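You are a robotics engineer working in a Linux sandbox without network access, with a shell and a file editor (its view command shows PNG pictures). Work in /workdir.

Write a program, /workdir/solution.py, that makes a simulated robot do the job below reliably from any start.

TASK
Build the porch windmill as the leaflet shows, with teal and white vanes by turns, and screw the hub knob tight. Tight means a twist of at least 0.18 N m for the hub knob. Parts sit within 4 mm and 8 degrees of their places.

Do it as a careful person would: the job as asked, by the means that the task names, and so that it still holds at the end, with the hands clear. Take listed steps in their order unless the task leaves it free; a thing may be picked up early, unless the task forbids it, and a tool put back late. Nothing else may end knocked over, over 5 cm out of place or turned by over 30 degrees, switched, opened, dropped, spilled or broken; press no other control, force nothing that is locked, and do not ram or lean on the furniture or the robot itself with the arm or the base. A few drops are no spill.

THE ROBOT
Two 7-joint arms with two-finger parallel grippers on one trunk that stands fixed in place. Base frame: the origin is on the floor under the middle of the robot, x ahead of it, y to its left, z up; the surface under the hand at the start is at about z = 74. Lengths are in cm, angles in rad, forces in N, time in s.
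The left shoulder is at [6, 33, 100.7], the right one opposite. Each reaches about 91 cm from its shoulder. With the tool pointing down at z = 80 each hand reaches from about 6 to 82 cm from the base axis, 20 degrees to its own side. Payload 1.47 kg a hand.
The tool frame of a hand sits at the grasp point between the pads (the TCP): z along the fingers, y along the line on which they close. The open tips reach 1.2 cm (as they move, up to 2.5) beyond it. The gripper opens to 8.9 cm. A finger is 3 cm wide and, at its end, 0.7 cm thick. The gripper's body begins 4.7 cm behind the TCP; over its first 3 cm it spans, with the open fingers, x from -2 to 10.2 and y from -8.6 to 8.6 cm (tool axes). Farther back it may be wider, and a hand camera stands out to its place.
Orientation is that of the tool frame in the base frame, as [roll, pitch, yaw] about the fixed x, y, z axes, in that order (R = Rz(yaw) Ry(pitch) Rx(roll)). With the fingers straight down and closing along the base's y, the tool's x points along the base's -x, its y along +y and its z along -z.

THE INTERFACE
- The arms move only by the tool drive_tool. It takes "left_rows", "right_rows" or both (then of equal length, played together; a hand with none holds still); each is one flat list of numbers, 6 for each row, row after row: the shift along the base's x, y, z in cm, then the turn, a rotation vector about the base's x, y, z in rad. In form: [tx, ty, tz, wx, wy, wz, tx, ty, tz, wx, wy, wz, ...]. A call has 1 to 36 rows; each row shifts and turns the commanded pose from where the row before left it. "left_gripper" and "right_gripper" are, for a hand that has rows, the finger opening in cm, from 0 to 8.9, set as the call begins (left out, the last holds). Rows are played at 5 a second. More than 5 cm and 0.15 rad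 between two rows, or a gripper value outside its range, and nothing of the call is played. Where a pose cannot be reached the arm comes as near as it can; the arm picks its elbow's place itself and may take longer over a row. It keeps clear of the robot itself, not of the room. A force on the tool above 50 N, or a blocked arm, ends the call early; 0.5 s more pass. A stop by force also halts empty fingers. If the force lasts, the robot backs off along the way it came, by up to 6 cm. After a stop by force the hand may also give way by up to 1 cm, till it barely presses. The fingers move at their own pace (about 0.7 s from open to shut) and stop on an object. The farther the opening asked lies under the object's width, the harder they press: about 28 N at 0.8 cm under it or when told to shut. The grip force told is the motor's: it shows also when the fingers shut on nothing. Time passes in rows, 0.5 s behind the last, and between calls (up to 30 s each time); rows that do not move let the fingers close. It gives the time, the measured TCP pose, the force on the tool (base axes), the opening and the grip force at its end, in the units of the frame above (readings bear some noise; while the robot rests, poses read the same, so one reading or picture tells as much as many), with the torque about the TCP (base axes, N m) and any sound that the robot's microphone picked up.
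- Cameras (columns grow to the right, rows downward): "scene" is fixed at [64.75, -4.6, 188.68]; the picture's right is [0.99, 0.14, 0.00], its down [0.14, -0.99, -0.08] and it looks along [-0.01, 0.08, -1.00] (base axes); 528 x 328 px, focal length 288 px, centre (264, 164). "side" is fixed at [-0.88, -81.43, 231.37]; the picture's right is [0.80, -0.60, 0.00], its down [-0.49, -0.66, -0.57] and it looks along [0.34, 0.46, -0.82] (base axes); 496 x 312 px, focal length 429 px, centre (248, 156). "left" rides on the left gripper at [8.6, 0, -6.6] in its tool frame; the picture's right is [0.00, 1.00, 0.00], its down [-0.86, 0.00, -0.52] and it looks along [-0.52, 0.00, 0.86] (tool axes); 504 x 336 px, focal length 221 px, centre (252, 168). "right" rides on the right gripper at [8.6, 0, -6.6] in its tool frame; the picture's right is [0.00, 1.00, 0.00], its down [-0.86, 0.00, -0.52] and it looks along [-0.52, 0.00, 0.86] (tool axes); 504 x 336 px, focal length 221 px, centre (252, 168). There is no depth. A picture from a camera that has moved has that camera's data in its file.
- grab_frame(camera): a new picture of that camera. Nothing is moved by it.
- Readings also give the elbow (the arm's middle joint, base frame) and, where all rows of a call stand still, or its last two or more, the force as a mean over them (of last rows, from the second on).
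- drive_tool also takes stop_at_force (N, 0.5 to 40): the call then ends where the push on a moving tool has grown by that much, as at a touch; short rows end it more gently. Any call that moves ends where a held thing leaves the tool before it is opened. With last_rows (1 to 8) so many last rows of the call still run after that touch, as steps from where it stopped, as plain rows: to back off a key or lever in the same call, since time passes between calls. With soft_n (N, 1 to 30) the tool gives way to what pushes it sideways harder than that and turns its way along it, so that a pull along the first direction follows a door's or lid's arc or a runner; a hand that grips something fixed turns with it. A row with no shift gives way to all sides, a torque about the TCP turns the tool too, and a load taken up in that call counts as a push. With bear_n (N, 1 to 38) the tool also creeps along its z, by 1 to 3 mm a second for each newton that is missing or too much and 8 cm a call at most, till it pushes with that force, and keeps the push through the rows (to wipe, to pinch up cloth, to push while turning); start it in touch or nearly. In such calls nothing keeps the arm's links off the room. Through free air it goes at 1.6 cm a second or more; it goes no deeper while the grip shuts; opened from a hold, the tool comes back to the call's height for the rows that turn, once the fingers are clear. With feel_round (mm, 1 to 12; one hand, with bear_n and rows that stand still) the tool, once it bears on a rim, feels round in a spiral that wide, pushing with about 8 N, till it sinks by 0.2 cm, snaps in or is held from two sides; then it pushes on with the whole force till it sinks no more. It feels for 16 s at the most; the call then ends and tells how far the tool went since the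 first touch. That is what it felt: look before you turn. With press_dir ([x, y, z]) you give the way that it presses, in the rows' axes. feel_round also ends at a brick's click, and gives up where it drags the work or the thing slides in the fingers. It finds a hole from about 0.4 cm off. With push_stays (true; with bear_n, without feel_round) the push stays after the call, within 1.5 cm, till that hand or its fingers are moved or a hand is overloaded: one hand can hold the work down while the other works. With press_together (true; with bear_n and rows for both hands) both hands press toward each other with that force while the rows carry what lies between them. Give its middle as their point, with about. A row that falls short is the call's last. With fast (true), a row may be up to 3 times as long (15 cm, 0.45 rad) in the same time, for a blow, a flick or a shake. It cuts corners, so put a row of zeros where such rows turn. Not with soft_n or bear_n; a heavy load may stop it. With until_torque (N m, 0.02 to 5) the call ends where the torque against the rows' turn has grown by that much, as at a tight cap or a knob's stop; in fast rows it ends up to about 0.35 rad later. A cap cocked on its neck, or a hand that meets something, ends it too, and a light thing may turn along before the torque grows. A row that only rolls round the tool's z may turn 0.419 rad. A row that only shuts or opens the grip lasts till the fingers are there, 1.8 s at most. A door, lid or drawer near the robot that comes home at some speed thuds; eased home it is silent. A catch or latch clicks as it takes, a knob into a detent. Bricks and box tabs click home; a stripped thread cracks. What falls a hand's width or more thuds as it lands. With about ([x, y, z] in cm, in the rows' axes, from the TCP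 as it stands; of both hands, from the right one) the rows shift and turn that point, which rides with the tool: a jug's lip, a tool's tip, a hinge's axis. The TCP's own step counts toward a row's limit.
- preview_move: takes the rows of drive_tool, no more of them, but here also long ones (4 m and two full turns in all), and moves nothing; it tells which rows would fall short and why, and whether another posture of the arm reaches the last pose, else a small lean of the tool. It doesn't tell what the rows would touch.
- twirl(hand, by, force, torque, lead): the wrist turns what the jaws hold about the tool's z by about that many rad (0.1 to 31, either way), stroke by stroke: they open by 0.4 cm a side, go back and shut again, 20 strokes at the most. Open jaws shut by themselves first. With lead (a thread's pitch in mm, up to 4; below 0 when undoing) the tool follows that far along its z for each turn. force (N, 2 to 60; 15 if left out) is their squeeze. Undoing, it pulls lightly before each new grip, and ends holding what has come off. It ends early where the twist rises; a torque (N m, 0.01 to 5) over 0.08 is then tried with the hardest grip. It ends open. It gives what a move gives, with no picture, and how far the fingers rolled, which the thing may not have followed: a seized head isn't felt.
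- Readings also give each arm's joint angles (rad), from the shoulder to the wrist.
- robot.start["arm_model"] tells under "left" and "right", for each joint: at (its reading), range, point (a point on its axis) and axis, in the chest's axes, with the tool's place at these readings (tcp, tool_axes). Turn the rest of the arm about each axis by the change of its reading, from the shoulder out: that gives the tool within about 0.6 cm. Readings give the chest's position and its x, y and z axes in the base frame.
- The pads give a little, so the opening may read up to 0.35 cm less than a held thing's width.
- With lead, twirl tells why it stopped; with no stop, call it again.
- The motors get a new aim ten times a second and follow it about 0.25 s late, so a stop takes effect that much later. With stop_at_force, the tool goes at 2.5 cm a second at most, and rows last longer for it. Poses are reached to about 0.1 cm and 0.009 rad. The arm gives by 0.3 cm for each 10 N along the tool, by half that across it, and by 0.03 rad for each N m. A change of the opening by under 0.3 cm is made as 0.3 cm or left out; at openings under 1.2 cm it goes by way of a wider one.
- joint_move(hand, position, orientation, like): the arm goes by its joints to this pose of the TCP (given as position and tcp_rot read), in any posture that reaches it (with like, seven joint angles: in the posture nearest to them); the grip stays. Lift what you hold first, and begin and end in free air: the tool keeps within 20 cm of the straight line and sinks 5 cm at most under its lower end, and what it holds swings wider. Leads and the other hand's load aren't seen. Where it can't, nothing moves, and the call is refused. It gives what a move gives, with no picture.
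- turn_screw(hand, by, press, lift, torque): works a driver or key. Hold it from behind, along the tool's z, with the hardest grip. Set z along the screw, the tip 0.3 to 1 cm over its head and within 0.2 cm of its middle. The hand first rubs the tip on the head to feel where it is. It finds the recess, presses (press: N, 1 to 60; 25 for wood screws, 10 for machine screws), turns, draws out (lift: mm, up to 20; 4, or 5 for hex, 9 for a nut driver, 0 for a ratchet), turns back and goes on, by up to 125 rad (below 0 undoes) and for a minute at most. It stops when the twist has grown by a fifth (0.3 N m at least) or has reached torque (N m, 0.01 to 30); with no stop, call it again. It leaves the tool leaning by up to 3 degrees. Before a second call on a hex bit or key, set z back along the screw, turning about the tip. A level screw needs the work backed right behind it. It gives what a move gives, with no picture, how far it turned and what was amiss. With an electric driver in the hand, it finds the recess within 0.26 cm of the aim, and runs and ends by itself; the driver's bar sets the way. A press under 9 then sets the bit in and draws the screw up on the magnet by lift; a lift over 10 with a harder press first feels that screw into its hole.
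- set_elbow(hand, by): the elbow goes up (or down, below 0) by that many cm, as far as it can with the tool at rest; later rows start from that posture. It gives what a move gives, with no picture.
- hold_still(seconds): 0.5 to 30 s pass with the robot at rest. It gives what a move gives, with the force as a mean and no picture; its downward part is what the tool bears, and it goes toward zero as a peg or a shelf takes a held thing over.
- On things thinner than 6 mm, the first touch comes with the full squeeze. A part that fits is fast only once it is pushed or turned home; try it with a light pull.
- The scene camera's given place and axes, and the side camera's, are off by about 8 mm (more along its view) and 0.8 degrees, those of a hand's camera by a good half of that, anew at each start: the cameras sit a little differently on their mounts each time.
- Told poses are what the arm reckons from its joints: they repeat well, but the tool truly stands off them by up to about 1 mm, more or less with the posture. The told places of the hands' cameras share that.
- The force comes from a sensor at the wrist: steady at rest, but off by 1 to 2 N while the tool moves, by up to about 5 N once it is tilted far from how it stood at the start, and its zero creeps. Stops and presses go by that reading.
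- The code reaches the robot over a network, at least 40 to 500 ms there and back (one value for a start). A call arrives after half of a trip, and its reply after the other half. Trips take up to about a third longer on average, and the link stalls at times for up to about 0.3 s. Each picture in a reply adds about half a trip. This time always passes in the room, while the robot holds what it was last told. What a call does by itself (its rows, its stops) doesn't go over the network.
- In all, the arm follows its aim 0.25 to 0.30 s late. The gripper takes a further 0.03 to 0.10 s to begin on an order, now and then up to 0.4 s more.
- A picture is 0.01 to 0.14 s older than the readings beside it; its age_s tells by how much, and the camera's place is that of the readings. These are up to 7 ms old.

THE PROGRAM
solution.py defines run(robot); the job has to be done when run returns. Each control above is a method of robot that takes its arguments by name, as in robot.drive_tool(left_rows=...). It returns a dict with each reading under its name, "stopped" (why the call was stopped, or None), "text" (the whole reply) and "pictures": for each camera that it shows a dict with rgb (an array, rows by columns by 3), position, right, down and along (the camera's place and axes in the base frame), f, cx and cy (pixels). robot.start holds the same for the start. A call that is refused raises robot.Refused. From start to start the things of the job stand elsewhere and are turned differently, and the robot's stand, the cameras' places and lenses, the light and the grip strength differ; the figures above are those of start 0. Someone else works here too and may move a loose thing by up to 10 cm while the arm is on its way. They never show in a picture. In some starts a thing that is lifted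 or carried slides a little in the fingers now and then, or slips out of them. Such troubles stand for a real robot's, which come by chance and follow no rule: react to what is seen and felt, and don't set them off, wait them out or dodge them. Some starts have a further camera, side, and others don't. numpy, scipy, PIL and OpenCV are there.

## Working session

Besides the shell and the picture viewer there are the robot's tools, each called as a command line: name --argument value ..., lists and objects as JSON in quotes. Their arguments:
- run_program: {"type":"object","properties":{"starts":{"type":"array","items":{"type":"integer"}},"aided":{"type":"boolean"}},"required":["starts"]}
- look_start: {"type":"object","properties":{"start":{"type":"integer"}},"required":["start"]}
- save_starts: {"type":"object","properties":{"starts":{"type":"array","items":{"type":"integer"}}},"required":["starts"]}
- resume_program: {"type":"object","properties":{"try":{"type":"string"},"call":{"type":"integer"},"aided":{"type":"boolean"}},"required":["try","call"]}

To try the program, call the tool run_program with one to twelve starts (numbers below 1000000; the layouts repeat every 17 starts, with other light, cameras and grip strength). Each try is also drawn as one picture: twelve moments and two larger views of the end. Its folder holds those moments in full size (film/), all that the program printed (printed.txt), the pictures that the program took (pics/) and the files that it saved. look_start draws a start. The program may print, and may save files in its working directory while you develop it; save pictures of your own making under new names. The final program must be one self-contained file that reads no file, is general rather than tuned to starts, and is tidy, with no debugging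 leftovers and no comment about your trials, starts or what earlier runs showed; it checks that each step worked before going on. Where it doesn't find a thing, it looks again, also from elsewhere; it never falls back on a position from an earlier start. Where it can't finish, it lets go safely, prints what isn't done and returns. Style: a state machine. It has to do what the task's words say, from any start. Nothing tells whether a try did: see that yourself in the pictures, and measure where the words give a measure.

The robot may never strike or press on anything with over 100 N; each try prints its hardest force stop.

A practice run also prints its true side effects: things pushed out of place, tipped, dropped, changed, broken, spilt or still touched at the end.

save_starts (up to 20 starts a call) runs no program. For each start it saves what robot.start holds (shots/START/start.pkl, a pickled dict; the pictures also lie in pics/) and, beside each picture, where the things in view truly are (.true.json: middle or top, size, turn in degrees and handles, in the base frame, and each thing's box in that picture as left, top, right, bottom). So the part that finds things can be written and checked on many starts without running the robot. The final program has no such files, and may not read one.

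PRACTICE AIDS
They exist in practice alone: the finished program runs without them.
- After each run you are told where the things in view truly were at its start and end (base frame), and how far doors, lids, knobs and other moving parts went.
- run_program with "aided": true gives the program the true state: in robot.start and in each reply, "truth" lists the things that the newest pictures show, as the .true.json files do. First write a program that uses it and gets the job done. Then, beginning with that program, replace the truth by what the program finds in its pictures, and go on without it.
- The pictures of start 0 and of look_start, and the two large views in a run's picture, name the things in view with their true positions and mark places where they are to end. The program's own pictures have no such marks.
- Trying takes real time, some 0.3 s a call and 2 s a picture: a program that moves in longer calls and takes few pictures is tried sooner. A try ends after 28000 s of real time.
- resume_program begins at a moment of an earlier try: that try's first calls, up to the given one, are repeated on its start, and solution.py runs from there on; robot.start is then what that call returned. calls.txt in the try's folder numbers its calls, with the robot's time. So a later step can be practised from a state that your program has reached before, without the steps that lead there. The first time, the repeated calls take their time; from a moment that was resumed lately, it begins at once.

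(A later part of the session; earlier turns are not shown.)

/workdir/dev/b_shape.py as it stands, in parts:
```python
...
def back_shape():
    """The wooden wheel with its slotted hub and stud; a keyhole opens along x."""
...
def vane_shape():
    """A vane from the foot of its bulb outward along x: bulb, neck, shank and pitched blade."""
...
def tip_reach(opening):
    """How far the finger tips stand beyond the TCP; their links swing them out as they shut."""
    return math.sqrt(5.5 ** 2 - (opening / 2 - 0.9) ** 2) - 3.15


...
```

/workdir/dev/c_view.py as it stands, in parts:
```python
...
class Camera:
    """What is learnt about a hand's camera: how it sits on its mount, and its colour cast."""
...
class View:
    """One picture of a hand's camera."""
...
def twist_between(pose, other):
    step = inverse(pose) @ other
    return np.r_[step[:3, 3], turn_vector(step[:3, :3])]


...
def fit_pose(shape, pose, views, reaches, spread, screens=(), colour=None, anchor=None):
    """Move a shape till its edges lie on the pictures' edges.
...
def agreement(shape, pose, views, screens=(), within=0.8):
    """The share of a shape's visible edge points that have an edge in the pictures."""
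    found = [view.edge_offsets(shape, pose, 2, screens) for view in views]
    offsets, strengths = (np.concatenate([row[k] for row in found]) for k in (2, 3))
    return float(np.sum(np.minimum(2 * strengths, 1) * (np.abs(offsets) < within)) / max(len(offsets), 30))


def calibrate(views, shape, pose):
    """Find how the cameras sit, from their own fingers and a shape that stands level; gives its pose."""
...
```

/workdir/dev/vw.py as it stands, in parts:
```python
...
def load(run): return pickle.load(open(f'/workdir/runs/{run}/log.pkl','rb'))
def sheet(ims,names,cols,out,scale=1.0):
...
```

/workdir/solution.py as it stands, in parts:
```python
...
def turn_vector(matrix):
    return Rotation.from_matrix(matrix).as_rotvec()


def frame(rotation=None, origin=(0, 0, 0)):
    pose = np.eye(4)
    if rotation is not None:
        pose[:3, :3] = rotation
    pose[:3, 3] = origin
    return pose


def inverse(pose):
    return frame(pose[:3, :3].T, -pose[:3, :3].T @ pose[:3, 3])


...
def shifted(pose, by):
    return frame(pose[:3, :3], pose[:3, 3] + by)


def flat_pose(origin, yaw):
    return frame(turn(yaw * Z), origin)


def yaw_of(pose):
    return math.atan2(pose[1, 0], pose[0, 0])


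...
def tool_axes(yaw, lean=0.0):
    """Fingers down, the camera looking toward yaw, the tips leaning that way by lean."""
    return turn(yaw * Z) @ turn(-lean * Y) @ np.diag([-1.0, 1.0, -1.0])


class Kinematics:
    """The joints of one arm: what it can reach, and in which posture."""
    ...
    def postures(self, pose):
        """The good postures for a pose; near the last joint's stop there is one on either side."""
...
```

```bash
cd /workdir && cat dev/c_view.py dev/d_kin.py dev/env.py dev/vw.py dev/probe_lib.py dev/t_cal.py solution.py
```

```text
# ---------------------------------------------------------------- pictures

MOUNT = frame(np.array([Y, [-0.8559, 0, -0.5171], [-0.5171, 0, 0.8559]]).T, [8.64, 0, -6.62])
BOARD_GREEN = np.array([85, 111, 92], np.float32)


class Camera:
    """What is learnt about a hand's camera: how it sits on its mount, and its colour cast."""

    def __init__(self):
        self.correction = np.eye(4)
        self.gains = None


class View:
    """One picture of a hand's camera."""

    def __init__(self, picture, camera, opening):
        self.camera = camera
        self.opening = opening
        self.rgb = np.asarray(picture["rgb"], np.float32)[..., :3]
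        self.size = np.array(self.rgb.shape[1::-1])
        self.focal, self.centre = picture["f"], np.array([picture["cx"], picture["cy"]]) - 0.5
        axes = np.array([picture["right"], picture["down"], picture["along"]]).T
        self.told = frame(Rotation.from_matrix(axes).as_matrix(), picture["position"])
        self.tool = self.told @ inverse(MOUNT)

    @property
    def pose(self):
        return self.told @ self.camera.correction

    def project(self, points):
        local = carry(inverse(self.pose), points)
        return local[..., :2] / np.maximum(local[..., 2:], 0.5) * self.focal + self.centre

    def shows(self, points, border=2.0, screens=(), margin=0.15):
        """Which points lie in the picture and behind neither the fingers nor the screens."""
        pixels = self.project(points)
        seen = np.all((pixels > border) & (pixels < self.size - 1 - border), 1)
        for shape, pose in [(finger_shape(round(self.opening, 1)), self.tool), *screens]:
            seen[seen] = ~shape.hides(pose, self.pose[:3, 3], points[seen], margin)
        return seen

    def colours(self):
        """A mask for each colour, after the cast has been taken out by the board's green."""
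        smooth = cv2.GaussianBlur(self.rgb, (0, 0), 0.7) + 1
        red, green, blue = smooth.transpose(2, 0, 1)
        board = (green > 1.12 * red) & (green < 1.8 * red) & (green > 1.02 * blue) & (green > 40)
        if board.mean() > (0.02 if self.camera.gains is None else 0.3):
            self.camera.gains = BOARD_GREEN / np.median(smooth[board], 0)
        smooth = smooth * (1.0 if self.camera.gains is None else self.camera.gains)
        red, green, blue = np.log(smooth).transpose(2, 0, 1)
        warm, cool, light = red - green, blue - green, np.log(smooth.max(2) / BOARD_GREEN[1])
        burnt = self.rgb.min(2) > 235
        grey = (warm > -0.12) & (warm < 0.17) & (cool > -0.26) & (cool < 0.12)
        masks = {"green": (warm > -0.5) & (warm <= -0.12) & (cool > -0.38) & (cool < -0.05) & ~burnt,
                 "wood": (warm > 0.08) & (warm < 0.45) & (cool > -0.62) & (cool < -0.17) & ~(grey & (light > 0.3)),
                 "teal": (warm < -0.55) & (cool > -0.15),
                 "red": (warm > 0.55) & (cool > -0.45),
                 "pale": (grey & (light > -0.1)) | burnt,
                 "dark": (np.abs(warm) < 0.16) & (cool > -0.17) & (light < -0.2) | (light < -1.3)}
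        return {name: mask.astype(np.float32) for name, mask in masks.items()}

    def sample(self, image, points):
        pixels = self.project(points).astype(np.float32).reshape(-1, points.shape[-2], 2)
        return cv2.remap(image, pixels[..., 0], pixels[..., 1], cv2.INTER_LINEAR).reshape(points.shape[:-1])

    def edge_offsets(self, shape, pose, reach, screens=(), colour=None, fingers=False):
        """Look across a shape's edges, reach pixels either way, for the edges in the picture.

        Gives the edge points, how each one's offset changes as it moves, the offsets and their
        strengths. With a colour, the outline of that colour's mask is sought instead.
        """
        rows = shape.edges @ pose[:3, :3].T
        points, normals, outs, besides = rows[:, 0] + pose[:3, 3], rows[:, 1], rows[:, 2], rows[:, 3]
        eye = self.pose[:3, 3]
        sight = unit(eye - points)
        facing = np.sum(normals * sight, 1)
        outline = (facing > 0) & (np.sum(besides * sight, 1) <= 0)
        lit = (facing > 0.15) & (normals[:, 2] > 0.5)
        crease = lit & ~outline & (normals[:, 2] > besides[:, 2] + 0.3) & (np.sum(normals * besides, 1) < 0.75)
        if colour:
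            used = outline & (shape.stuff != BEECH)
        elif fingers:
            used = outline
        else:
            used = crease | outline & (lit | (shape.stuff == DARK))
        index = np.nonzero(used)[0]
        if not fingers:
            index = index[self.shows(points[index], reach + 2, screens)]
        index = index[~shape.hides(pose, eye, points[index] + 0.04 * outs[index], -0.02)]
        if len(index) < 3:
            return np.zeros((0, 3)), np.zeros((0, 3)), np.zeros(0), np.zeros(0)
        points, outs = points[index], outs[index]
        pixels = self.project(points)
        along = unit(self.project(points + 0.01 * np.cross(normals[index], outs)) - pixels)
        across = along[:, ::-1] * [1, -1]
        across *= np.sign(np.sum(across * (self.project(points + 0.01 * outs) - pixels), 1))[:, None]

        steps = np.arange(-reach - 1, reach + 1.01, 0.5)
        profile = 0.0
        for side in (-1, 0, 1):
            grid = (pixels[:, None] + steps[:, None] * across[:, None] + side * along[:, None]).astype(np.float32)
            taken = cv2.remap(self.colours[colour] if colour else self.rgb, grid[..., 0], grid[..., 1], cv2.INTER_LINEAR)
            profile = profile + taken / 3
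        if colour:
            profile = 40 * profile
        else:
            mix = np.where(outline[index, None], OUTLINE_MIX[shape.stuff[index]], CREASE_MIX[shape.stuff[index]])
            profile = np.einsum("nsc,nc->ns", profile, mix)
        fall = profile[:, :-2] - profile[:, 2:]
        fall[:, 1:-1] = (fall[:, :-2] + 2 * fall[:, 1:-1] + fall[:, 2:]) / 4
        before, here, after, steps = fall[:, :-2], fall[:, 1:-1], fall[:, 2:], steps[2:-2]
        merit = np.sqrt(np.where((here >= before) & (here > after), np.maximum(here, 0), 0))
        merit *= np.exp(-0.5 * (steps / (0.8 * reach)) ** 2)
        best = np.arange(len(index)), merit.argmax(1)
        bend = np.minimum(before[best] - 2 * here[best] + after[best], -1e-6)
        offsets = steps[best[1]] + 0.5 * np.clip(0.5 * (before[best] - after[best]) / bend, -0.5, 0.5)
        strengths = np.where(merit[best] > 0, np.clip((here[best] - 2) / 8, 0, 1), 0)

        local = carry(inverse(self.pose), points)
        slopes = np.c_[across, -np.sum(across * local[:, :2], 1) / local[:, 2]] * self.focal / local[:, 2:]
        return points, slopes @ self.pose[:3, :3].T, offsets, strengths


def twist_rows(pose, points, slopes):
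    """How the offsets change as the points shift and turn with a pose, in that pose's own axes."""
    slopes = slopes @ pose[:3, :3]
    return np.c_[slopes, np.cross(carry(inverse(pose), points), slopes)]


def twisted(pose, twist):
    return pose @ frame(turn(twist[3:]), twist[:3])


def twist_between(pose, other):
    step = inverse(pose) @ other
    return np.r_[step[:3, 3], turn_vector(step[:3, :3])]


def trust(offsets, strengths, reach):
    return strengths / (1 + (offsets / (0.2 * reach)) ** 2) / (0.2 * reach + 0.2) ** 2


def fit_pose(shape, pose, views, reaches, spread, screens=(), colour=None, anchor=None):
    """Move a shape till its edges lie on the pictures' edges.

    Spread tells how far (cm, rad; along its own axes) it may be expected to lie from the anchor.
    """
    anchor = pose if anchor is None else anchor
    stiffness = np.asarray(spread, float) ** -2
    for reach in reaches:
        found = [view.edge_offsets(shape, pose, reach, screens, colour) for view in views]
        points, slopes, offsets, strengths = (np.concatenate(column) for column in zip(*found))
        rows, home = twist_rows(pose, points, slopes), twist_between(pose, anchor)
        twist = np.zeros(6)
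        for scale in (2.5, 1.5, 1.0):
            weighted = rows.T * trust(offsets - rows @ twist, strengths, scale * reach)
            twist = np.linalg.solve(weighted @ rows + np.diag(stiffness), weighted @ offsets + stiffness * home)
        pose = twisted(pose, twist)
    return pose


def agreement(shape, pose, views, screens=(), within=0.8):
    """The share of a shape's visible edge points that have an edge in the pictures."""
    found = [view.edge_offsets(shape, pose, 2, screens) for view in views]
    offsets, strengths = (np.concatenate([row[k] for row in found]) for k in (2, 3))
    return float(np.sum(np.minimum(2 * strengths, 1) * (np.abs(offsets) < within)) / max(len(offsets), 30))


def calibrate(views, shape, pose):
    """Find how the cameras sit, from their own fingers and a shape that stands level; gives its pose."""
    cameras = list({id(view.camera): view.camera for view in views}.values())
    for reach in (14, 12, 10, 8, 6, 5, 4, 3, 2, 2, 2):
        size = 6 + 6 * len(cameras)
        matrix = np.diag(np.r_[[0.1] * 3, 1e10, 1e10, 1.0, np.tile([4.0] * 3 + [1e4] * 3, len(cameras))])
        vector = np.zeros(size)
        for view in views:
            column = 6 + 6 * cameras.index(view.camera)
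            for fingers in (True, False):
                thing = (finger_shape(round(view.opening, 2)), view.tool) if fingers else (shape, pose)
                points, slopes, offsets, strengths = view.edge_offsets(*thing, reach, fingers=fingers)
                rows = np.zeros((len(points), size))
                rows[:, column:column + 6] = -twist_rows(view.pose, points, slopes)
                if not fingers:
                    rows[:, :6] = twist_rows(pose, points, slopes)
                weighted = rows.T * trust(offsets, strengths, 1.5 * reach)
                matrix += weighted @ rows
                vector += weighted @ offsets
        step = np.linalg.solve(matrix, vector).reshape(-1, 6)
        pose = twisted(pose, step[0])
        for camera, twist in zip(cameras, step[1:]):
            camera.correction = twisted(camera.correction, twist)
    return pose


class Kinematics:
    """The joints of one arm: what it can reach, and in which posture."""

    def __init__(self, start, hand):
        model = start["arm_model"][hand]
        chest = frame(np.array(start["chest axes"], float).T, start["chest position"])
        self.at = np.array(model["at"])
        self.low, self.high = np.array(model["range"]).T
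        self.points = carry(chest, model["point"])
        self.axes = unit(np.array(model["axis"]) @ chest[:3, :3].T)
        self.tool = chest @ frame(Rotation.from_matrix(np.array(model["tool_axes"]).T).as_matrix(), model["tcp"])
        self.shoulder = self.points[1]
        elbow, wrist = self.points[3], self.points[5]
        self.span = np.linalg.norm(elbow - self.shoulder) + np.linalg.norm(wrist - elbow)
        local = carry(inverse(self.tool), wrist)
        self.wrist_back, self.wrist_aside = -local[2], math.hypot(local[0], local[1])
        self.sense = math.copysign(1.0, self.axes[0][2])

    def forward(self, joints):
        """The tool's pose, and a point and the direction of each joint's axis."""
        pose, points, axes = np.eye(4), [], []
        for point, axis, angle in zip(self.points, self.axes, joints - self.at):
            points.append(carry(pose, point))
            axes.append(pose[:3, :3] @ axis)
            rotation = turn(axis * angle)
            pose = pose @ frame(rotation, point - rotation @ point)
        return pose @ self.tool, np.array(points), np.array(axes)

    def spare_reach(self, pose):
        """How much farther the arm could stretch at this pose of the tool."""
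        away = pose[:3, 3] - self.wrist_back * pose[:3, 2] - self.shoulder
        along = away @ pose[:3, 2]
        across = math.sqrt(max(away @ away - along * along, 0.0))
        return self.span - math.hypot(along, across - self.wrist_aside)

    def solve(self, pose, seed):
        """Joints that reach the pose with the elbow up and off their stops, or None."""
        joints = np.clip(seed, self.low + 0.1, self.high - 0.1)
        upright = np.array([0, 0, 1.0, 0, 0.5, 0, 0])
        for step in range(40):
            tool, points, axes = self.forward(joints)
            error = np.r_[(pose[:3, 3] - tool[:3, 3]) / 30, turn_vector(pose[:3, :3] @ tool[:3, :3].T)]
            jacobian = np.vstack([np.cross(axes, tool[:3, 3] - points).T / 30, axes.T])
            over = joints - np.clip(joints, self.low + 0.2, self.high - 0.2)
            over[3] = min(joints[3] - 0.5, 0.0) + max(over[3], 0.0)
            weight = 1e-4 * (upright + 60.0 * (over != 0))
            pull = 1e-4 * (upright * joints + 60.0 * over)
            damping = 0.1 * (error @ error) + 2e-4
            change = np.linalg.solve(jacobian.T @ jacobian + np.diag(weight + damping), jacobian.T @ error - pull)
            joints = joints + change * min(1.0, 0.5 / (np.abs(change).max() + 1e-9))
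            if np.abs(change).max() < 2e-3:
                break
        inside = np.all(joints > self.low + 0.04) and np.all(joints < self.high - 0.04)
        return joints if inside and np.abs(error).max() < 8e-3 else None

    def postures(self, pose):
        """The good postures for a pose; near the last joint's stop there is one on either side."""
        if self.spare_reach(pose) < 0.15:
            return []
        away = pose[:3, 3] - self.wrist_back * pose[:3, 2] - self.shoulder
        seed = np.array([self.sense * math.atan2(away[1], away[0]), 0.4, 0, 1.6, 0, 1.1, 0])
        tool = self.forward(seed)[0]
        roll = math.atan2(pose[:3, 0] @ tool[:3, 1], pose[:3, 0] @ tool[:3, 0])
        roll *= math.copysign(1.0, self.axes[6] @ self.tool[:3, 2])
        rolls = [roll] + ([roll - math.copysign(2 * math.pi, roll)] if abs(roll) > 2.7 else [])
        found = [self.solve(pose, np.r_[seed[:6], angle]) for angle in rolls]
        return sorted((joints for joints in found if joints is not None), key=lambda joints: abs(joints[2]))
import sys,pickle,glob,time,os
sys.path.insert(0,'/workdir/dev')
for _f in sorted(glob.glob('/workdir/dev/[a-k]_*.py')): exec(compile(open(_f).read(),_f,'exec'))
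from vw import *
np.set_printoptions(precision=3,suppress=True,linewidth=200)
def views_of(L,cams=None):
    cams=cams or {'left':Camera(),'right':Camera()}; out=[]
    for e in L:
        if e['cam'] in cams:
            v=View(e['pic'],cams[e['cam']],e['read'][e['cam']+'_opening']); v.name=e['name']; v.hand=e['cam']; out.append(v)
    return out,cams
def truth_of(L):
    T={}
    for e in L:
        for t in e['truth'] or []:
            if not any(k[0]==t['name'] and np.linalg.norm(np.array(k[1])-t['centre'])<1 for k in T): T[(t['name'],tuple(t['centre']))]=t
    return list(T.values())
def overlay(v,things,sc=3,crop=True,**k):
    im=cv2.resize(np.clip(255*(v.rgb/255)**.7,0,255).astype(np.uint8),None,fx=sc,fy=sc,interpolation=cv2.INTER_CUBIC); U=[]
    for shape,pose in things:
        P,g,o,w=v.edge_offsets(shape,pose,2,**k); uv=v.project(P); U.append(uv)
        for a,b,ww in zip(uv,o,w): cv2.circle(im,tuple(int(x) for x in ((a+.5)*sc-.5)*16),14,(255,255,0) if ww>.2 and abs(b)<.8 else (255,0,255),-1,cv2.LINE_AA,4)
    U=np.concatenate(U)
    if not crop or not len(U): return im
    lo=np.maximum(U.min(0)-12,0).astype(int)*sc; hi=(U.max(0)+12).astype(int)*sc
    return im[lo[1]:hi[1],lo[0]:hi[0]]
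import pickle,sys,numpy as np,cv2
def load(run): return pickle.load(open(f'/workdir/runs/{run}/log.pkl','rb'))
def sheet(ims,names,cols,out,scale=1.0):
    h=max(i.shape[0] for i in ims); w=max(i.shape[1] for i in ims); h=int(h*scale); w=int(w*scale)
    rows=(len(ims)+cols-1)//cols
    W=np.zeros((rows*h,cols*w,3),np.uint8)
    for k,(im,n) in enumerate(zip(ims,names)):
        im=cv2.resize(np.ascontiguousarray(im),None,fx=scale,fy=scale,interpolation=cv2.INTER_CUBIC) if scale!=1 else np.ascontiguousarray(im).copy()
        cv2.putText(im,str(n),(3,12),cv2.FONT_HERSHEY_SIMPLEX,0.45,(255,255,0),1,cv2.LINE_AA)
        im=im[:h,:w]
        W[k//cols*h:k//cols*h+im.shape[0],k%cols*w:k%cols*w+im.shape[1]]=im
    cv2.imwrite(out,W[...,::-1])
import numpy as np, pickle, json, math
from scipy.spatial.transform import Rotation as Rot
DOWN = np.diag([-1.0, 1.0, -1.0])
def rz(a): return Rot.from_rotvec([0,0,a]).as_matrix()
def ry(a): return Rot.from_rotvec([0,a,0]).as_matrix()
def rx(a): return Rot.from_rotvec([a,0,0]).as_matrix()
CAM_P=np.array([8.6,0,-6.6]); CAM_A=np.array([-0.518,0,0.8554])
class P:
    def __init__(s, robot):
        s.r=robot; s.last=robot.start; s.log=[]; s.truth=robot.start.get('truth')
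    def pose(s,h):
        return np.array(s.last[h+'_position'],float), Rot.from_euler('xyz',s.last[h+'_tcp_rot']).as_matrix()
    def took(s,rep):
        if 'left_position' in rep: s.last=rep
        if rep.get('truth'): s.truth=rep['truth']
        return rep
    def move(s,h,p,R=None,grip=None,step=4.0,astep=0.13,tail=0,quiet=False,**kw):
        p0,R0=s.pose(h)
        if R is None: R=R0
        d=np.array(p,float)-p0; w=Rot.from_matrix(R@R0.T).as_rotvec()
        n=max(1,int(math.ceil(max(np.linalg.norm(d)/step,np.linalg.norm(w)/astep))))
        rows=[list(d/n)+list(w/n)]*n+[[0]*6]*tail
        while rows:
            a={h+'_rows':[float(x) for r in rows[:36] for x in r]}; rows=rows[36:]
            if grip is not None: a[h+'_gripper']=grip
            rep=s.took(s.r.drive_tool(**a,**kw))
            if rep['stopped']: print('STOP',rep['stopped']); break
        p1,R1=s.pose(h)
        if not quiet: print(h,"t=%.1f"%rep['time_s'],'to',np.round(p,2),'err',np.round(p1-p,2),np.round(Rot.from_matrix(R1@R.T).as_rotvec(),3),'F',rep[h+'_ft_force'],'open',rep[h+'_opening'],'q',rep[h+'_joint angles'])
        return rep
    def snap(s,c,name):
        rep=s.took(s.r.grab_frame(camera=c))
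        s.log.append(dict(name=name,cam=c,pic=rep['pictures'][c],truth=rep.get('truth'),read={k:v for k,v in s.last.items() if k not in('pictures','text','truth','arm_model')}))
        return rep
    def look(s,h,target,dist,R,name):
        cam=np.array(target)-dist*R@CAM_A
        s.move(h,cam-R@CAM_P,R); s.snap(h,name)
    def save(s):
        pickle.dump(s.log,open('log.pkl','wb'))
    def thing(s,name): return [t for t in s.truth if t['name']==name]
def jm(s,h,T,quiet=True):
    if not hasattr(s,'kin'): s.kin={k:Kinematics(s.r.start,k) for k in('left','right')}
    Q=s.kin[h].postures(T)
    if not Q: print('no posture',h,T[:3,3]); return False
    try:
        rep=s.took(s.r.joint_move(hand=h,position=[float(x) for x in T[:3,3]],orientation=[float(x) for x in Rot.from_matrix(T[:3,:3]).as_euler('xyz')],like=[float(x) for x in Q[0]]))
    except s.r.Refused as e:
        print('refused',e); return False
    p1,R1=s.pose(h)
    if not quiet or rep['stopped'] or np.abs(Q[0]-rep[h+'_joint angles']).max()>0.1:
        print(h,'jm t=%.1f'%rep['time_s'],np.round(T[:3,3],1),'err',np.round(p1-T[:3,3],2),'dq',np.round(rep[h+'_joint angles']-Q[0],2),rep['stopped'])
    return True
def view(s,h,target,dist,yaw,lean,name,zs=92):
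    R=tool_axes(yaw,lean); p=np.array(target)-dist*R@CAM_A-R@CAM_P
    p0,R0=s.pose(h)
    if not hasattr(s,'kin'): s.kin={k:Kinematics(s.r.start,k) for k in('left','right')}
    hi=p.copy(); hi[2]=max(p[2],zs)
    if not s.kin[h].postures(frame(R,p)) or not s.kin[h].postures(frame(R,hi)): print('skip',name); return
    if p0[2]<zs-1: s.move(h,[p0[0],p0[1],zs],quiet=True)
    if not jm(s,h,frame(R,hi)): return
    s.move(h,p,R,tail=2,quiet=True); s.snap(h,name)
exec(open('/workdir/dev/env.py').read())
def show(c): return np.r_[c[:3,3],np.degrees(turn_vector(c[:3,:3]))]
cal,_,bp=pickle.load(open('/workdir/tmp/cal2.pkl','rb'))
V,cams=views_of(load('004_start0')); B=back_shape()
for h in cal: print('ref',h,show(cal[h]))
for names in (('180_-28',),('0_0','180_0'),('90_0','-90_0')):
    for c in cams.values(): c.correction=np.eye(4)
    vs=[v for v in V if v.name.startswith('back') and v.name.split('_',2)[2] in names]
    p=calibrate(vs,B,flat_pose([63.6,2.3,75],0)); print(names,p[:3,3],*[show(c.correction) for c in cams.values()],sep='\n   ')
for r in sorted(glob.glob('/workdir/runs/005*')):
    L=load(os.path.basename(r)); V,cams=views_of(L); t=[t for t in truth_of(L) if t['name']=='windmill back'][0]
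    t0=time.time(); p=calibrate(V,B,flat_pose([t['centre'][0]+.3,t['centre'][1]-.3,75],math.radians(t['yaw']+90)))
    print(r[-2:],p[:3,3]-[*t['centre'][:2],74.9],*[show(c.correction) for c in cams.values()],[round(agreement(B,p,[v]),2) for v in V],round(time.time()-t0,1))
import math

import cv2
import numpy as np
from scipy.spatial.transform import Rotation

X, Y, Z = np.eye(3)


def unit(v):
    v = np.asarray(v, float)
    return v / (np.linalg.norm(v, axis=-1, keepdims=True) + 1e-12)


def turn(vector):
    """The rotation matrix of a rotation vector."""
    return cv2.Rodrigues(np.asarray(vector, float).reshape(3, 1))[0]


def turn_vector(matrix):
    return Rotation.from_matrix(matrix).as_rotvec()


def frame(rotation=None, origin=(0, 0, 0)):
    pose = np.eye(4)
    if rotation is not None:
        pose[:3, :3] = rotation
    pose[:3, 3] = origin
    return pose


def inverse(pose):
    return frame(pose[:3, :3].T, -pose[:3, :3].T @ pose[:3, 3])


def carry(pose, points):
    return np.asarray(points, float) @ pose[:3, :3].T + pose[:3, 3]


def shifted(pose, by):
    return frame(pose[:3, :3], pose[:3, 3] + by)


def flat_pose(origin, yaw):
    return frame(turn(yaw * Z), origin)


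def yaw_of(pose):
    return math.atan2(pose[1, 0], pose[0, 0])


def tilt_of(pose):
    return math.acos(min(1.0, max(-1.0, pose[2, 2])))


def wrap(angle, period=2 * math.pi):
    return (angle + period / 2) % period - period / 2


def heading(angle):
    return np.array([math.cos(angle), math.sin(angle), 0.0])


def tool_axes(yaw, lean=0.0):
    """Fingers down, the camera looking toward yaw, the tips leaning that way by lean."""
    return turn(yaw * Z) @ turn(-lean * Y) @ np.diag([-1.0, 1.0, -1.0])


class Kinematics:
    """The joints of one arm: what it can reach, and in which posture."""

    def __init__(self, start, hand):
        model = start["arm_model"][hand]
        chest = frame(np.array(start["chest axes"], float).T, start["chest position"])
        self.at = np.array(model["at"])
        self.low, self.high = np.array(model["range"]).T
        self.points = carry(chest, model["point"])
        self.axes = unit(np.array(model["axis"]) @ chest[:3, :3].T)
        self.tool = chest @ frame(Rotation.from_matrix(np.array(model["tool_axes"]).T).as_matrix(), model["tcp"])
        self.shoulder = self.points[1]
        elbow, wrist = self.points[3], self.points[5]
        self.span = np.linalg.norm(elbow - self.shoulder) + np.linalg.norm(wrist - elbow)
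        local = carry(inverse(self.tool), wrist)
        self.wrist_back, self.wrist_aside = -local[2], math.hypot(local[0], local[1])
        self.sense = math.copysign(1.0, self.axes[0][2])

    def forward(self, joints):
        """The tool's pose, and a point and the direction of each joint's axis."""
        pose, points, axes = np.eye(4), [], []
        for point, axis, angle in zip(self.points, self.axes, joints - self.at):
            points.append(carry(pose, point))
            axes.append(pose[:3, :3] @ axis)
            rotation = turn(axis * angle)
            pose = pose @ frame(rotation, point - rotation @ point)
        return pose @ self.tool, np.array(points), np.array(axes)

    def spare_reach(self, pose):
        """How much farther the arm could stretch at this pose of the tool."""
        away = pose[:3, 3] - self.wrist_back * pose[:3, 2] - self.shoulder
        along = away @ pose[:3, 2]
        across = math.sqrt(max(away @ away - along * along, 0.0))
        return self.span - math.hypot(along, across - self.wrist_aside)

    def solve(self, pose, seed):
        """Joints that reach the pose with the elbow up and off their stops, or None."""
        joints = np.clip(seed, self.low + 0.1, self.high - 0.1)
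        upright = np.array([0, 0, 1.0, 0, 0.5, 0, 0])
        for step in range(40):
            tool, points, axes = self.forward(joints)
            error = np.r_[(pose[:3, 3] - tool[:3, 3]) / 30, turn_vector(pose[:3, :3] @ tool[:3, :3].T)]
            jacobian = np.vstack([np.cross(axes, tool[:3, 3] - points).T / 30, axes.T])
            over = joints - np.clip(joints, self.low + 0.2, self.high - 0.2)
            over[3] = min(joints[3] - 0.5, 0.0) + max(over[3], 0.0)
            weight = 1e-4 * (upright + 60.0 * (over != 0))
            pull = 1e-4 * (upright * joints + 60.0 * over)
            damping = 0.1 * (error @ error) + 2e-4
            change = np.linalg.solve(jacobian.T @ jacobian + np.diag(weight + damping), jacobian.T @ error - pull)
            joints = joints + change * min(1.0, 0.5 / (np.abs(change).max() + 1e-9))
            if np.abs(change).max() < 2e-3:
                break
        inside = np.all(joints > self.low + 0.04) and np.all(joints < self.high - 0.04)
        return joints if inside and np.abs(error).max() < 8e-3 else None

    def postures(self, pose):
        """The good postures for a pose; near the last joint's stop there is one on either side."""
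        if self.spare_reach(pose) < 0.15:
            return []
        away = pose[:3, 3] - self.wrist_back * pose[:3, 2] - self.shoulder
        seed = np.array([self.sense * math.atan2(away[1], away[0]), 0.4, 0, 1.6, 0, 1.1, 0])
        tool = self.forward(seed)[0]
        roll = math.atan2(pose[:3, 0] @ tool[:3, 1], pose[:3, 0] @ tool[:3, 0])
        roll *= math.copysign(1.0, self.axes[6] @ self.tool[:3, 2])
        rolls = [roll] + ([roll - math.copysign(2 * math.pi, roll)] if abs(roll) > 2.7 else [])
        found = [self.solve(pose, np.r_[seed[:6], angle]) for angle in rolls]
        return sorted((joints for joints in found if joints is not None), key=lambda joints: abs(joints[2]))
import numpy as np, pickle, json, math
from scipy.spatial.transform import Rotation as Rot
DOWN = np.diag([-1.0, 1.0, -1.0])
def rz(a): return Rot.from_rotvec([0,0,a]).as_matrix()
def ry(a): return Rot.from_rotvec([0,a,0]).as_matrix()
def rx(a): return Rot.from_rotvec([a,0,0]).as_matrix()
CAM_P=np.array([8.6,0,-6.6]); CAM_A=np.array([-0.518,0,0.8554])
class P:
    def __init__(s, robot):
        s.r=robot; s.last=robot.start; s.log=[]; s.truth=robot.start.get('truth')
    def pose(s,h):
        return np.array(s.last[h+'_position'],float), Rot.from_euler('xyz',s.last[h+'_tcp_rot']).as_matrix()
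    def took(s,rep):
        if 'left_position' in rep: s.last=rep
        if rep.get('truth'): s.truth=rep['truth']
        return rep
    def move(s,h,p,R=None,grip=None,step=4.0,astep=0.13,tail=0,quiet=False,**kw):
        p0,R0=s.pose(h)
        if R is None: R=R0
        d=np.array(p,float)-p0; w=Rot.from_matrix(R@R0.T).as_rotvec()
        n=max(1,int(math.ceil(max(np.linalg.norm(d)/step,np.linalg.norm(w)/astep))))
        rows=[list(d/n)+list(w/n)]*n+[[0]*6]*tail
        while rows:
            a={h+'_rows':[float(x) for r in rows[:36] for x in r]}; rows=rows[36:]
            if grip is not None: a[h+'_gripper']=grip
            rep=s.took(s.r.drive_tool(**a,**kw))
            if rep['stopped']: print('STOP',rep['stopped']); break
        p1,R1=s.pose(h)
        if not quiet: print(h,"t=%.1f"%rep['time_s'],'to',np.round(p,2),'err',np.round(p1-p,2),np.round(Rot.from_matrix(R1@R.T).as_rotvec(),3),'F',rep[h+'_ft_force'],'open',rep[h+'_opening'],'q',rep[h+'_joint angles'])
        return rep
    def snap(s,c,name):
        rep=s.took(s.r.grab_frame(camera=c))
        s.log.append(dict(name=name,cam=c,pic=rep['pictures'][c],truth=rep.get('truth'),read={k:v for k,v in s.last.items() if k not in('pictures','text','truth','arm_model')}))
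        return rep
    def look(s,h,target,dist,R,name):
        cam=np.array(target)-dist*R@CAM_A
        s.move(h,cam-R@CAM_P,R); s.snap(h,name)
    def save(s):
        pickle.dump(s.log,open('log.pkl','wb'))
    def thing(s,name): return [t for t in s.truth if t['name']==name]
def jm(s,h,T,quiet=True):
    if not hasattr(s,'kin'): s.kin={k:Kinematics(s.r.start,k) for k in('left','right')}
    Q=s.kin[h].postures(T)
    if not Q: print('no posture',h,T[:3,3]); return False
    try:
        rep=s.took(s.r.joint_move(hand=h,position=[float(x) for x in T[:3,3]],orientation=[float(x) for x in Rot.from_matrix(T[:3,:3]).as_euler('xyz')],like=[float(x) for x in Q[0]]))
    except s.r.Refused as e:
        print('refused',e); return False
    p1,R1=s.pose(h)
    if not quiet or rep['stopped'] or np.abs(Q[0]-rep[h+'_joint angles']).max()>0.1:
        print(h,'jm t=%.1f'%rep['time_s'],np.round(T[:3,3],1),'err',np.round(p1-T[:3,3],2),'dq',np.round(rep[h+'_joint angles']-Q[0],2),rep['stopped'])
    return True
def view(s,h,target,dist,yaw,lean,name,zs=92):
    R=tool_axes(yaw,lean); p=np.array(target)-dist*R@CAM_A-R@CAM_P
    p0,R0=s.pose(h)
    if not hasattr(s,'kin'): s.kin={k:Kinematics(s.r.start,k) for k in('left','right')}
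    hi=p.copy(); hi[2]=max(p[2],zs)
    if not s.kin[h].postures(frame(R,p)) or not s.kin[h].postures(frame(R,hi)): print('skip',name); return
    if p0[2]<zs-1: s.move(h,[p0[0],p0[1],zs],quiet=True)
    if not jm(s,h,frame(R,hi)): return
    s.move(h,p,R,tail=2,quiet=True); s.snap(h,name)
def run(robot):
    s=P(robot); D=math.radians
    R=tool_axes(math.pi,D(-28))
    ys={'left':[48,28,8],'right':[-8,-28,-48]}
    jm(s,'left',frame(R,[60,48,98])); jm(s,'right',frame(R,[60,-8,98]))
    for k in range(3):
        if k:
            rows=[0,-4,0,0,0,0]*5+[0]*12
            s.took(robot.drive_tool(left_rows=rows,right_rows=rows))
        s.snap('left',f'l{k}'); s.snap('right',f'r{k}')
    s.snap('scene','scene')
    s.save()
```

View /workdir/start0/pics/000_scene.png

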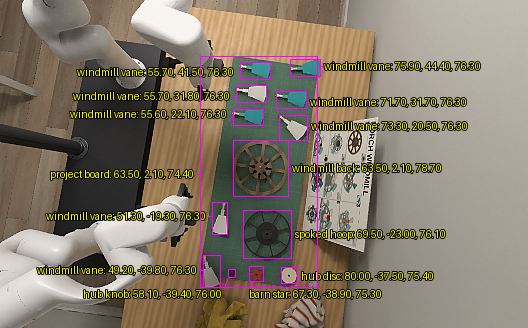

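```bash
cd /workdir && cat shots/0/pics/*scene*.true.json | head -c 5000; ls shots/0 shots/0/pics; nproc; free -g; cat > dev/s1.py <<'E'
exec(open('/workdir/dev/env.py').read())
L=load('005_start20')
sheet([e['pic']['rgb'] for e in L],[e['name'] for e in L],3,'/workdir/tmp/a.png')
E
python3 dev/s1.py
```

```text
{"time_s": 0.0, "things": [{"name": "windmill back", "centre": [63.5, 2.1, 78.7], "size": [21.9, 21.9, 7.6], "yaw": -90.0, "tilt": 0, "foot_top_z": [74.9, 82.5], "box": [233, 140, 288, 196]}, {"name": "windmill vane", "centre": [55.6, 22.1, 76.3], "size": [12.2, 6.3, 2.7], "yaw": 0.0, "tilt": 0, "foot_top_z": [74.9, 77.6], "box": [233, 109, 263, 125]}, {"name": "windmill vane", "centre": [73.3, 20.5, 76.3], "size": [12.2, 6.3, 2.7], "yaw": -31.0, "tilt": 0, "foot_top_z": [74.9, 77.6], "box": [279, 115, 307, 140]}, {"name": "windmill vane", "centre": [55.7, 31.8, 76.3], "size": [12.2, 6.3, 2.7], "yaw": 0.0, "tilt": 0, "foot_top_z": [74.9, 77.6], "box": [236, 85, 266, 102]}, {"name": "windmill vane", "centre": [71.7, 31.7, 76.3], "size": [12.2, 6.3, 2.7], "yaw": 0.0, "tilt": 0, "foot_top_z": [74.9, 77.6], "box": [276, 91, 306, 108]}, {"name": "windmill vane", "centre": [55.7, 41.5, 76.3], "size": [12.2, 6.3, 2.7], "yaw": 0.0, "tilt": 0, "foot_top_z": [74.9, 77.6], "box": [240, 62, 270, 79]}, {"name": "windmill vane", "centre": [75.9, 44.4, 76.3], "size": [12.2, 6.3, 2.7], "yaw": 12.0, "tilt": 0, "foot_top_z": [74.9, 77.6], "box": [290, 59, 320, 76]}, {"name": "windmill vane", "centre": [51.3, -19.3, 76.3], "size": [12.2, 6.3, 2.7], "yaw": -90.0, "tilt": 0, "foot_top_z": [74.9, 77.6], "box": [212, 202, 227, 234]}, {"name": "windmill vane", "centre": [49.2, -39.8, 76.3], "size": [12.2, 6.3, 2.7], "yaw": -65.0, "tilt": 0, "foot_top_z": [74.9, 77.6], "box": [203, 255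, 220, 287]}, {"name": "spoked hoop", "centre": [69.5, -23.0, 76.1], "size": [18.5, 18.5, 2.4], "yaw": -90.0, "tilt": 0, "foot_top_z": [74.9, 77.3], "box": [243, 210, 291, 258]}, {"name": "hub disc", "centre": [80.0, -37.5, 75.4], "size": [5.8, 5.8, 1.0], "yaw": 176.0, "tilt": 0, "foot_top_z": [74.9, 75.9], "box": [281, 267, 297, 283]}, {"name": "barn star", "centre": [67.3, -38.9, 75.3], "size": [5.5, 5.2, 0.9], "yaw": 88.0, "tilt": 0, "foot_top_z": [74.9, 75.8], "box": [249, 266, 263, 281]}, {"name": "hub knob", "centre": [58.1, -39.4, 76.0], "size": [2.7, 2.7, 2.2], "yaw": 28.0, "tilt": 0, "foot_top_z": [74.9, 77.0], "box": [228, 269, 235, 277]}, {"name": "project board", "centre": [63.5, 2.1, 74.4], "size": [88.0, 35.0, 0.9], "yaw": -90.0, "tilt": 0, "foot_top_z": [74.0, 74.9], "box": [200, 56, 317, 287]}]}shots/0:
pics
start.pkl

shots/0/pics:
000_left.json
000_left.png
000_left.true.json
000_right.json
000_right.png
000_right.true.json
000_scene.json
000_scene.png
000_scene.true.json
000_side.json
000_side.png
000_side.true.json
2
               total        used        free      shared  buff/cache   available
Mem:               3           0           3           0           0           3
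Swap:              0           0           0
```

View /workdir/tmp/a.png

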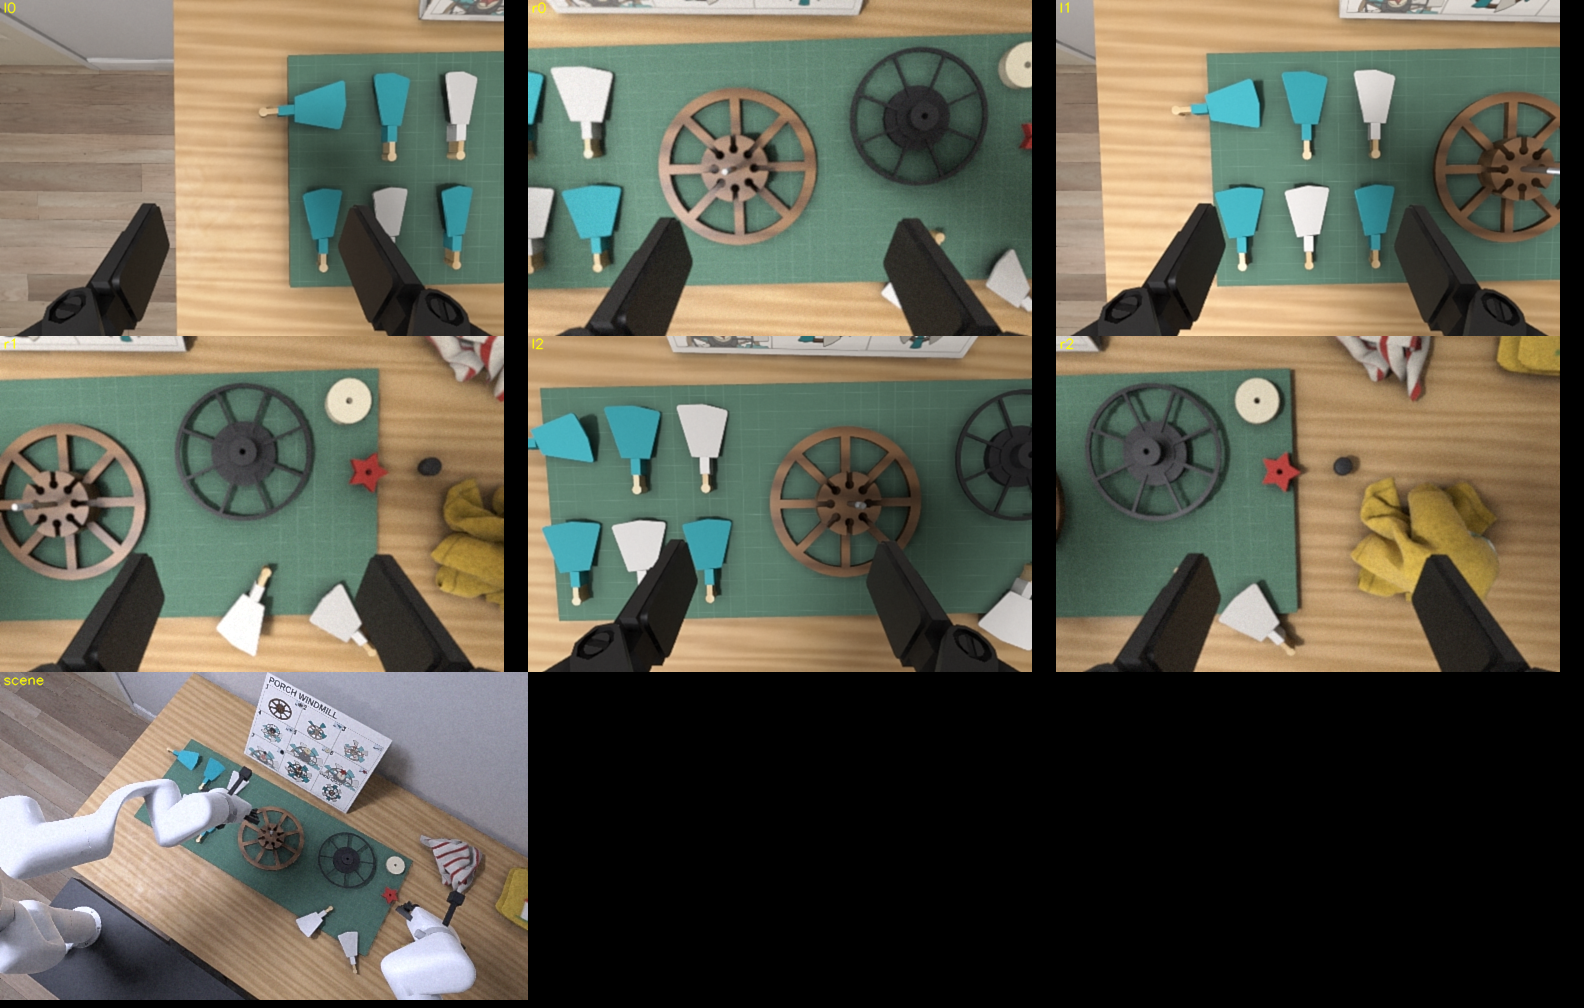

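```bash
cd /workdir && cat > dev/e_hand.py <<'E'


# ---------------------------------------------------------------- hands

class Rig:
    """The robot and its newest readings."""

    def __init__(self, robot):
        self.robot, self.readings = robot, robot.start

    def call(self, control, **arguments):
        self.readings = getattr(self.robot, control)(**arguments)
        return self.readings


class Hand:
    """One arm with its gripper and camera."""

    def __init__(self, rig, name):
        self.rig, self.name = rig, name
        self.kinematics = Kinematics(rig.robot.start, name)
        self.camera = Camera()
        self.aim = self.pose

    def reading(self, key):
        return np.array(self.rig.readings[f"{self.name}_{key}"], float)

    @property
    def pose(self):
        return frame(Rotation.from_euler("xyz", self.reading("tcp_rot")).as_matrix(), self.reading("position"))

    @property
    def opening(self):
        return float(self.reading("opening"))

    def look(self):
        picture = self.rig.robot.grab_frame(camera=self.name)["pictures"][self.name]
        return View(picture, self.camera, self.opening)

    def play(self, rows, grip=None, **options):
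        arguments = {f"{self.name}_rows": [float(value) for row in rows for value in row], **options}
        if grip is not None:
            arguments[f"{self.name}_gripper"] = float(np.clip(grip, 0, WIDE_OPEN))
        return self.rig.call("drive_tool", **arguments)["stopped"]

    def glide(self, goal, step=4.0, rest=0, grip=None, **options):
        """Go straight to a pose; gives why the move was stopped, or None."""
        way = np.r_[goal[:3, 3] - self.aim[:3, 3], turn_vector(goal[:3, :3] @ self.aim[:3, :3].T)]
        count = max(1, math.ceil(max(np.linalg.norm(way[:3]) / step, np.linalg.norm(way[3:]) / 0.13)))
        rows = [way / count] * count + [np.zeros(6)] * rest
        for first in range(0, len(rows), 36):
            stopped = self.play(rows[first:first + 36], grip, **options)
            if stopped:
                self.aim = self.pose
                return stopped
        self.aim = goal
        return None

    def grip(self, opening):
        self.play([np.zeros(6)] * 2, opening)

    def swing(self, goal):
        joints = self.kinematics.postures(goal)[0]
        self.rig.call("joint_move", hand=self.name, position=goal[:3, 3].tolist(), like=joints.tolist(),
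                      orientation=Rotation.from_matrix(goal[:3, :3]).as_euler("xyz").tolist())
        self.aim = goal
E
cat > dev/x_lib.py <<'E'


import pickle
LOG = []
np.set_printoptions(precision=3, suppress=True, linewidth=200)
OUT = open('out.txt', 'w')
def say(*a):
    print(*a, file=OUT); OUT.flush()
class Spy:
    def __init__(s, robot):
        s.r = robot; s.start = robot.start; s.Refused = robot.Refused; s.last = robot.start; s.name = ''; s.truth = robot.start.get('truth')
    def __getattr__(s, control):
        def f(**a):
            rep = getattr(s.r, control)(**a)
            if rep.get('truth'): s.truth = rep['truth']
            if control == 'grab_frame':
                LOG.append(dict(name=s.name or str(len(LOG)), cam=a['camera'], pic=rep['pictures'][a['camera']], truth=rep.get('truth'), read={k: v for k, v in s.last.items() if k not in ('pictures', 'text', 'truth', 'arm_model')}))
                s.name = ''
            else: s.last = rep
            return rep
        return f
def save(): pickle.dump(LOG, open('log.pkl', 'wb'))
def snap(h, name):
    h.rig.robot.name = name; return h.look()
def status(h, tag):
    r = h.rig.readings; extra = [l for l in r['text'].split('\n') if not any(k in l for k in ('left_', 'right_', 'chest', 'time_s'))]
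    say(tag, 't=%.1f' % r['time_s'], 'p', h.pose[:3, 3], 'p-aim', h.pose[:3, 3] - h.aim[:3, 3], 'F', h.reading('ft_force'), 'M', h.reading('wrist_torque'), 'open', h.opening, h.reading('gripper_force'), r['stopped'], extra)
def tw(a, b):
    t = twist_between(a, b); return np.r_[t[:3], np.degrees(t[3:])]
def eye_pose(target, dist, R):
    return frame(R, np.array(target) - dist * R @ MOUNT[:3, 2] - R @ MOUNT[:3, 3])
def truths(spy, name, near=None):
    T = [t for t in spy.truth if t['name'] == name]
    if near is not None and T: T = [min(T, key=lambda t: np.linalg.norm(np.array(t['centre'][:2]) - near[:2]))]
    return [(t['centre'], t['yaw'], t['tilt'], t['foot_top_z']) for t in T]
E
cat > dev/x1.py <<'E'
def run(robot):
    robot = Spy(robot)
    try: go(robot)
    finally: save()
def go(robot):
    rig = Rig(robot); L = Hand(rig, 'left'); R = Hand(rig, 'right'); D = math.radians
    B, VN = back_shape(), vane_shape()
    R.swing(frame(tool_axes(math.pi), [40, -40, 100]))
    vs = []
    for yaw in (180, 90):
        L.swing(eye_pose([63.5, 2.1, 76], 24, tool_axes(D(yaw), D(-10)))); L.glide(L.aim, rest=2); vs.append(snap(L, 'cal%d' % yaw))
    back = calibrate(vs, B, flat_pose([63.5, 2.1, 74.9], 0)); say('back', back[:3, 3], yaw_of(back), tw(np.eye(4), L.camera.correction))
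    GR = frame(np.diag([-1.0, 1, -1]), [2.7, 0, 0.75 + tip_reach(1.27)])
    for (x, y), k in (((55.6, 22.1), 2), ((55.7, 41.5), 4)):
        V = flat_pose([x - 5.5, y, 74.9], 0)
        L.swing(shifted(V @ GR, 9 * Z)); L.glide(shifted(V @ GR, 5 * Z), rest=2, grip=5.0); L.grip(5.0)
        v = snap(L, 'pre'); V = fit_pose(VN, V, [v], (8, 5, 3, 2, 2), [1, 1, .05, .02, .02, .2]); say('vane', V[:3, 3], yaw_of(V), agreement(VN, V, [v]))
        L.grip(2.6); L.glide(V @ GR, step=1.0, rest=1, stop_at_force=8); status(L, 'down')
        L.grip(0.0); status(L, 'shut'); v = snap(L, 'shut')
        L.glide(shifted(L.aim, 12 * Z), rest=2); status(L, 'up'); v = snap(L, 'held')
        H = fit_pose(VN, v.tool @ inverse(GR), [v], (8, 5, 3, 2, 2), [.3, .1, .3, .02, .05, .02]); hold = inverse(v.tool) @ H
        say('hold', tw(inverse(GR), hold), agreement(VN, H, [v]), 'tool-aim', tw(L.aim, v.tool))
        seat = back @ flat_pose([0, 0, 0], k * EIGHTH) @ frame(None, [KEYHOLE_RADIUS, 0, WHEEL_TOP])
        goal = seat @ inverse(hold)
        L.swing(shifted(goal, 12 * Z))
        for hgt in (7, 4.5, 2.4):
            L.glide(shifted(goal, hgt * Z), rest=2); v = snap(L, 'hover%.0f' % hgt)
            H = fit_pose(VN, v.tool @ hold, [v], (3, 2, 2), [.3, .1, .3, .02, .05, .02], screens=[(B, back)])
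            b2 = fit_pose(B, back, [v], (4, 3, 2, 2), [.3, .3, .05, .002, .002, .02], screens=[(VN, H)])
            say('hover', hgt, 'hold', tw(v.tool @ hold, H), 'back', tw(back, b2), 'tool-aim', tw(L.aim, v.tool), agreement(VN, H, [v]), agreement(B, b2, [v], [(VN, H)]))
        goal = b2 @ flat_pose([0, 0, 0], k * EIGHTH) @ frame(None, [KEYHOLE_RADIUS, 0, WHEEL_TOP]) @ inverse(hold)
        L.glide(shifted(goal, 2.2 * Z), rest=2); status(L, 'above')
        for hgt in (1.9, 1.6, 1.3, 1.1):
            s = L.glide(shifted(goal, hgt * Z), step=.15, rest=2, stop_at_force=5); status(L, 'in%.1f' % hgt); say('   z over seat', L.pose[2, 3] - goal[2, 3])
            if s: break
        v = snap(L, 'in'); say(tw(seat, v.tool @ hold), truths(robot, 'windmill vane', seat[:3, 3]))
        L.grip(2.2); status(L, 'open'); v = snap(L, 'released'); say(truths(robot, 'windmill vane', seat[:3, 3]))
        L.glide(shifted(L.aim, 3 * Z), rest=2); v = snap(L, 'risen'); say(truths(robot, 'windmill vane', seat[:3, 3]))
        L.glide(shifted(L.aim, 10 * Z))
E
cat > dev/mk.sh <<'E'
#!/bin/bash
cd /workdir
cat dev/[a-k]_*.py > solution.py
for f in "$@"; do cat dev/$f.py >> solution.py; done
python3 -m py_compile solution.py && wc -l solution.py
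E
chmod +x dev/mk.sh; dev/mk.sh x_lib x1
```

```text
655 solution.py
```

run_program --starts '[0]' --aided true

```text
start 0: the program ran to its end; ended at 85 s after 63 calls; force stops 0; side effects: none; picture: runs/006_start0/film.png
truly, at the start (base frame, cm): windmill back middle [63.5, 2.1, 78.7], turned -90.0 degrees; windmill vane middle [55.6, 22.1, 76.3], turned 0.0 degrees; windmill vane middle [73.3, 20.5, 76.3], turned -31.0 degrees; windmill vane middle [55.7, 31.8, 76.3], turned 0.0 degrees; windmill vane middle [71.7, 31.7, 76.3], turned 0.0 degrees; windmill vane middle [55.7, 41.5, 76.3], turned 0.0 degrees; windmill vane middle [75.9, 44.4, 76.3], turned 12.0 degrees; windmill vane middle [51.3, -19.3, 76.3], turned -90.0 degrees; windmill vane middle [49.2, -39.8, 76.3], turned -65.0 degrees; spoked hoop middle [69.5, -23.0, 76.1], turned -90.0 degrees; hub disc middle [80.0, -37.5, 75.4], turned 176.0 degrees; barn star middle [67.3, -38.9, 75.3], turned 88.0 degrees; hub knob middle [58.1, -39.4, 76.0], turned 28.0 degrees; project board middle [63.5, 2.1, 74.4], turned -90.0 degrees
truly, at the end (base frame, cm): windmill back middle [63.5, 2.1, 78.7], turned -90.0 degrees; windmill vane middle [63.8, 10.2, 77.1], turned 87.0 degrees; windmill vane middle [73.3, 20.5, 76.3], turned -31.0 degrees; windmill vane middle [55.7, 31.8, 76.3], turned 0.0 degrees; windmill vane middle [71.7, 31.7, 76.3], turned 0.0 degrees; windmill vane middle [60.3, 37.2, 76.3], turned -7.0 degrees; windmill vane middle [75.9, 44.4, 76.3], turned 12.0 degrees; windmill vane middle [51.3, -19.3, 76.3], turned -90.0 degrees; windmill vane middle [49.2, -39.8, 76.3], turned -65.0 degrees; spoked hoop middle [69.5, -23.0, 76.1], turned -90.0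 degrees; hub disc middle [80.0, -37.5, 75.4], turned 176.0 degrees; barn star middle [67.3, -38.9, 75.3], turned 88.0 degrees; hub knob middle [58.1, -39.4, 76.0], turned 28.0 degrees; project board middle [63.5, 2.1, 74.4], turned -90.0 degrees; yellow t-shirt middle [56.7, -57.9, 77.4], its own corners (two of the hem, then the upper outer ends) [[66.4, -54.7, 74.3], [57.1, -54.4, 74.1], [49.8, -50.7, 74.4], [60.1, -67.4, 74.1]], the middle of its top edge [47.2, -62.0, 75.1], 23% lying open; porch windmill leaflet middle [92.8, 0.5, 87.3], turned -90.0 degrees
```

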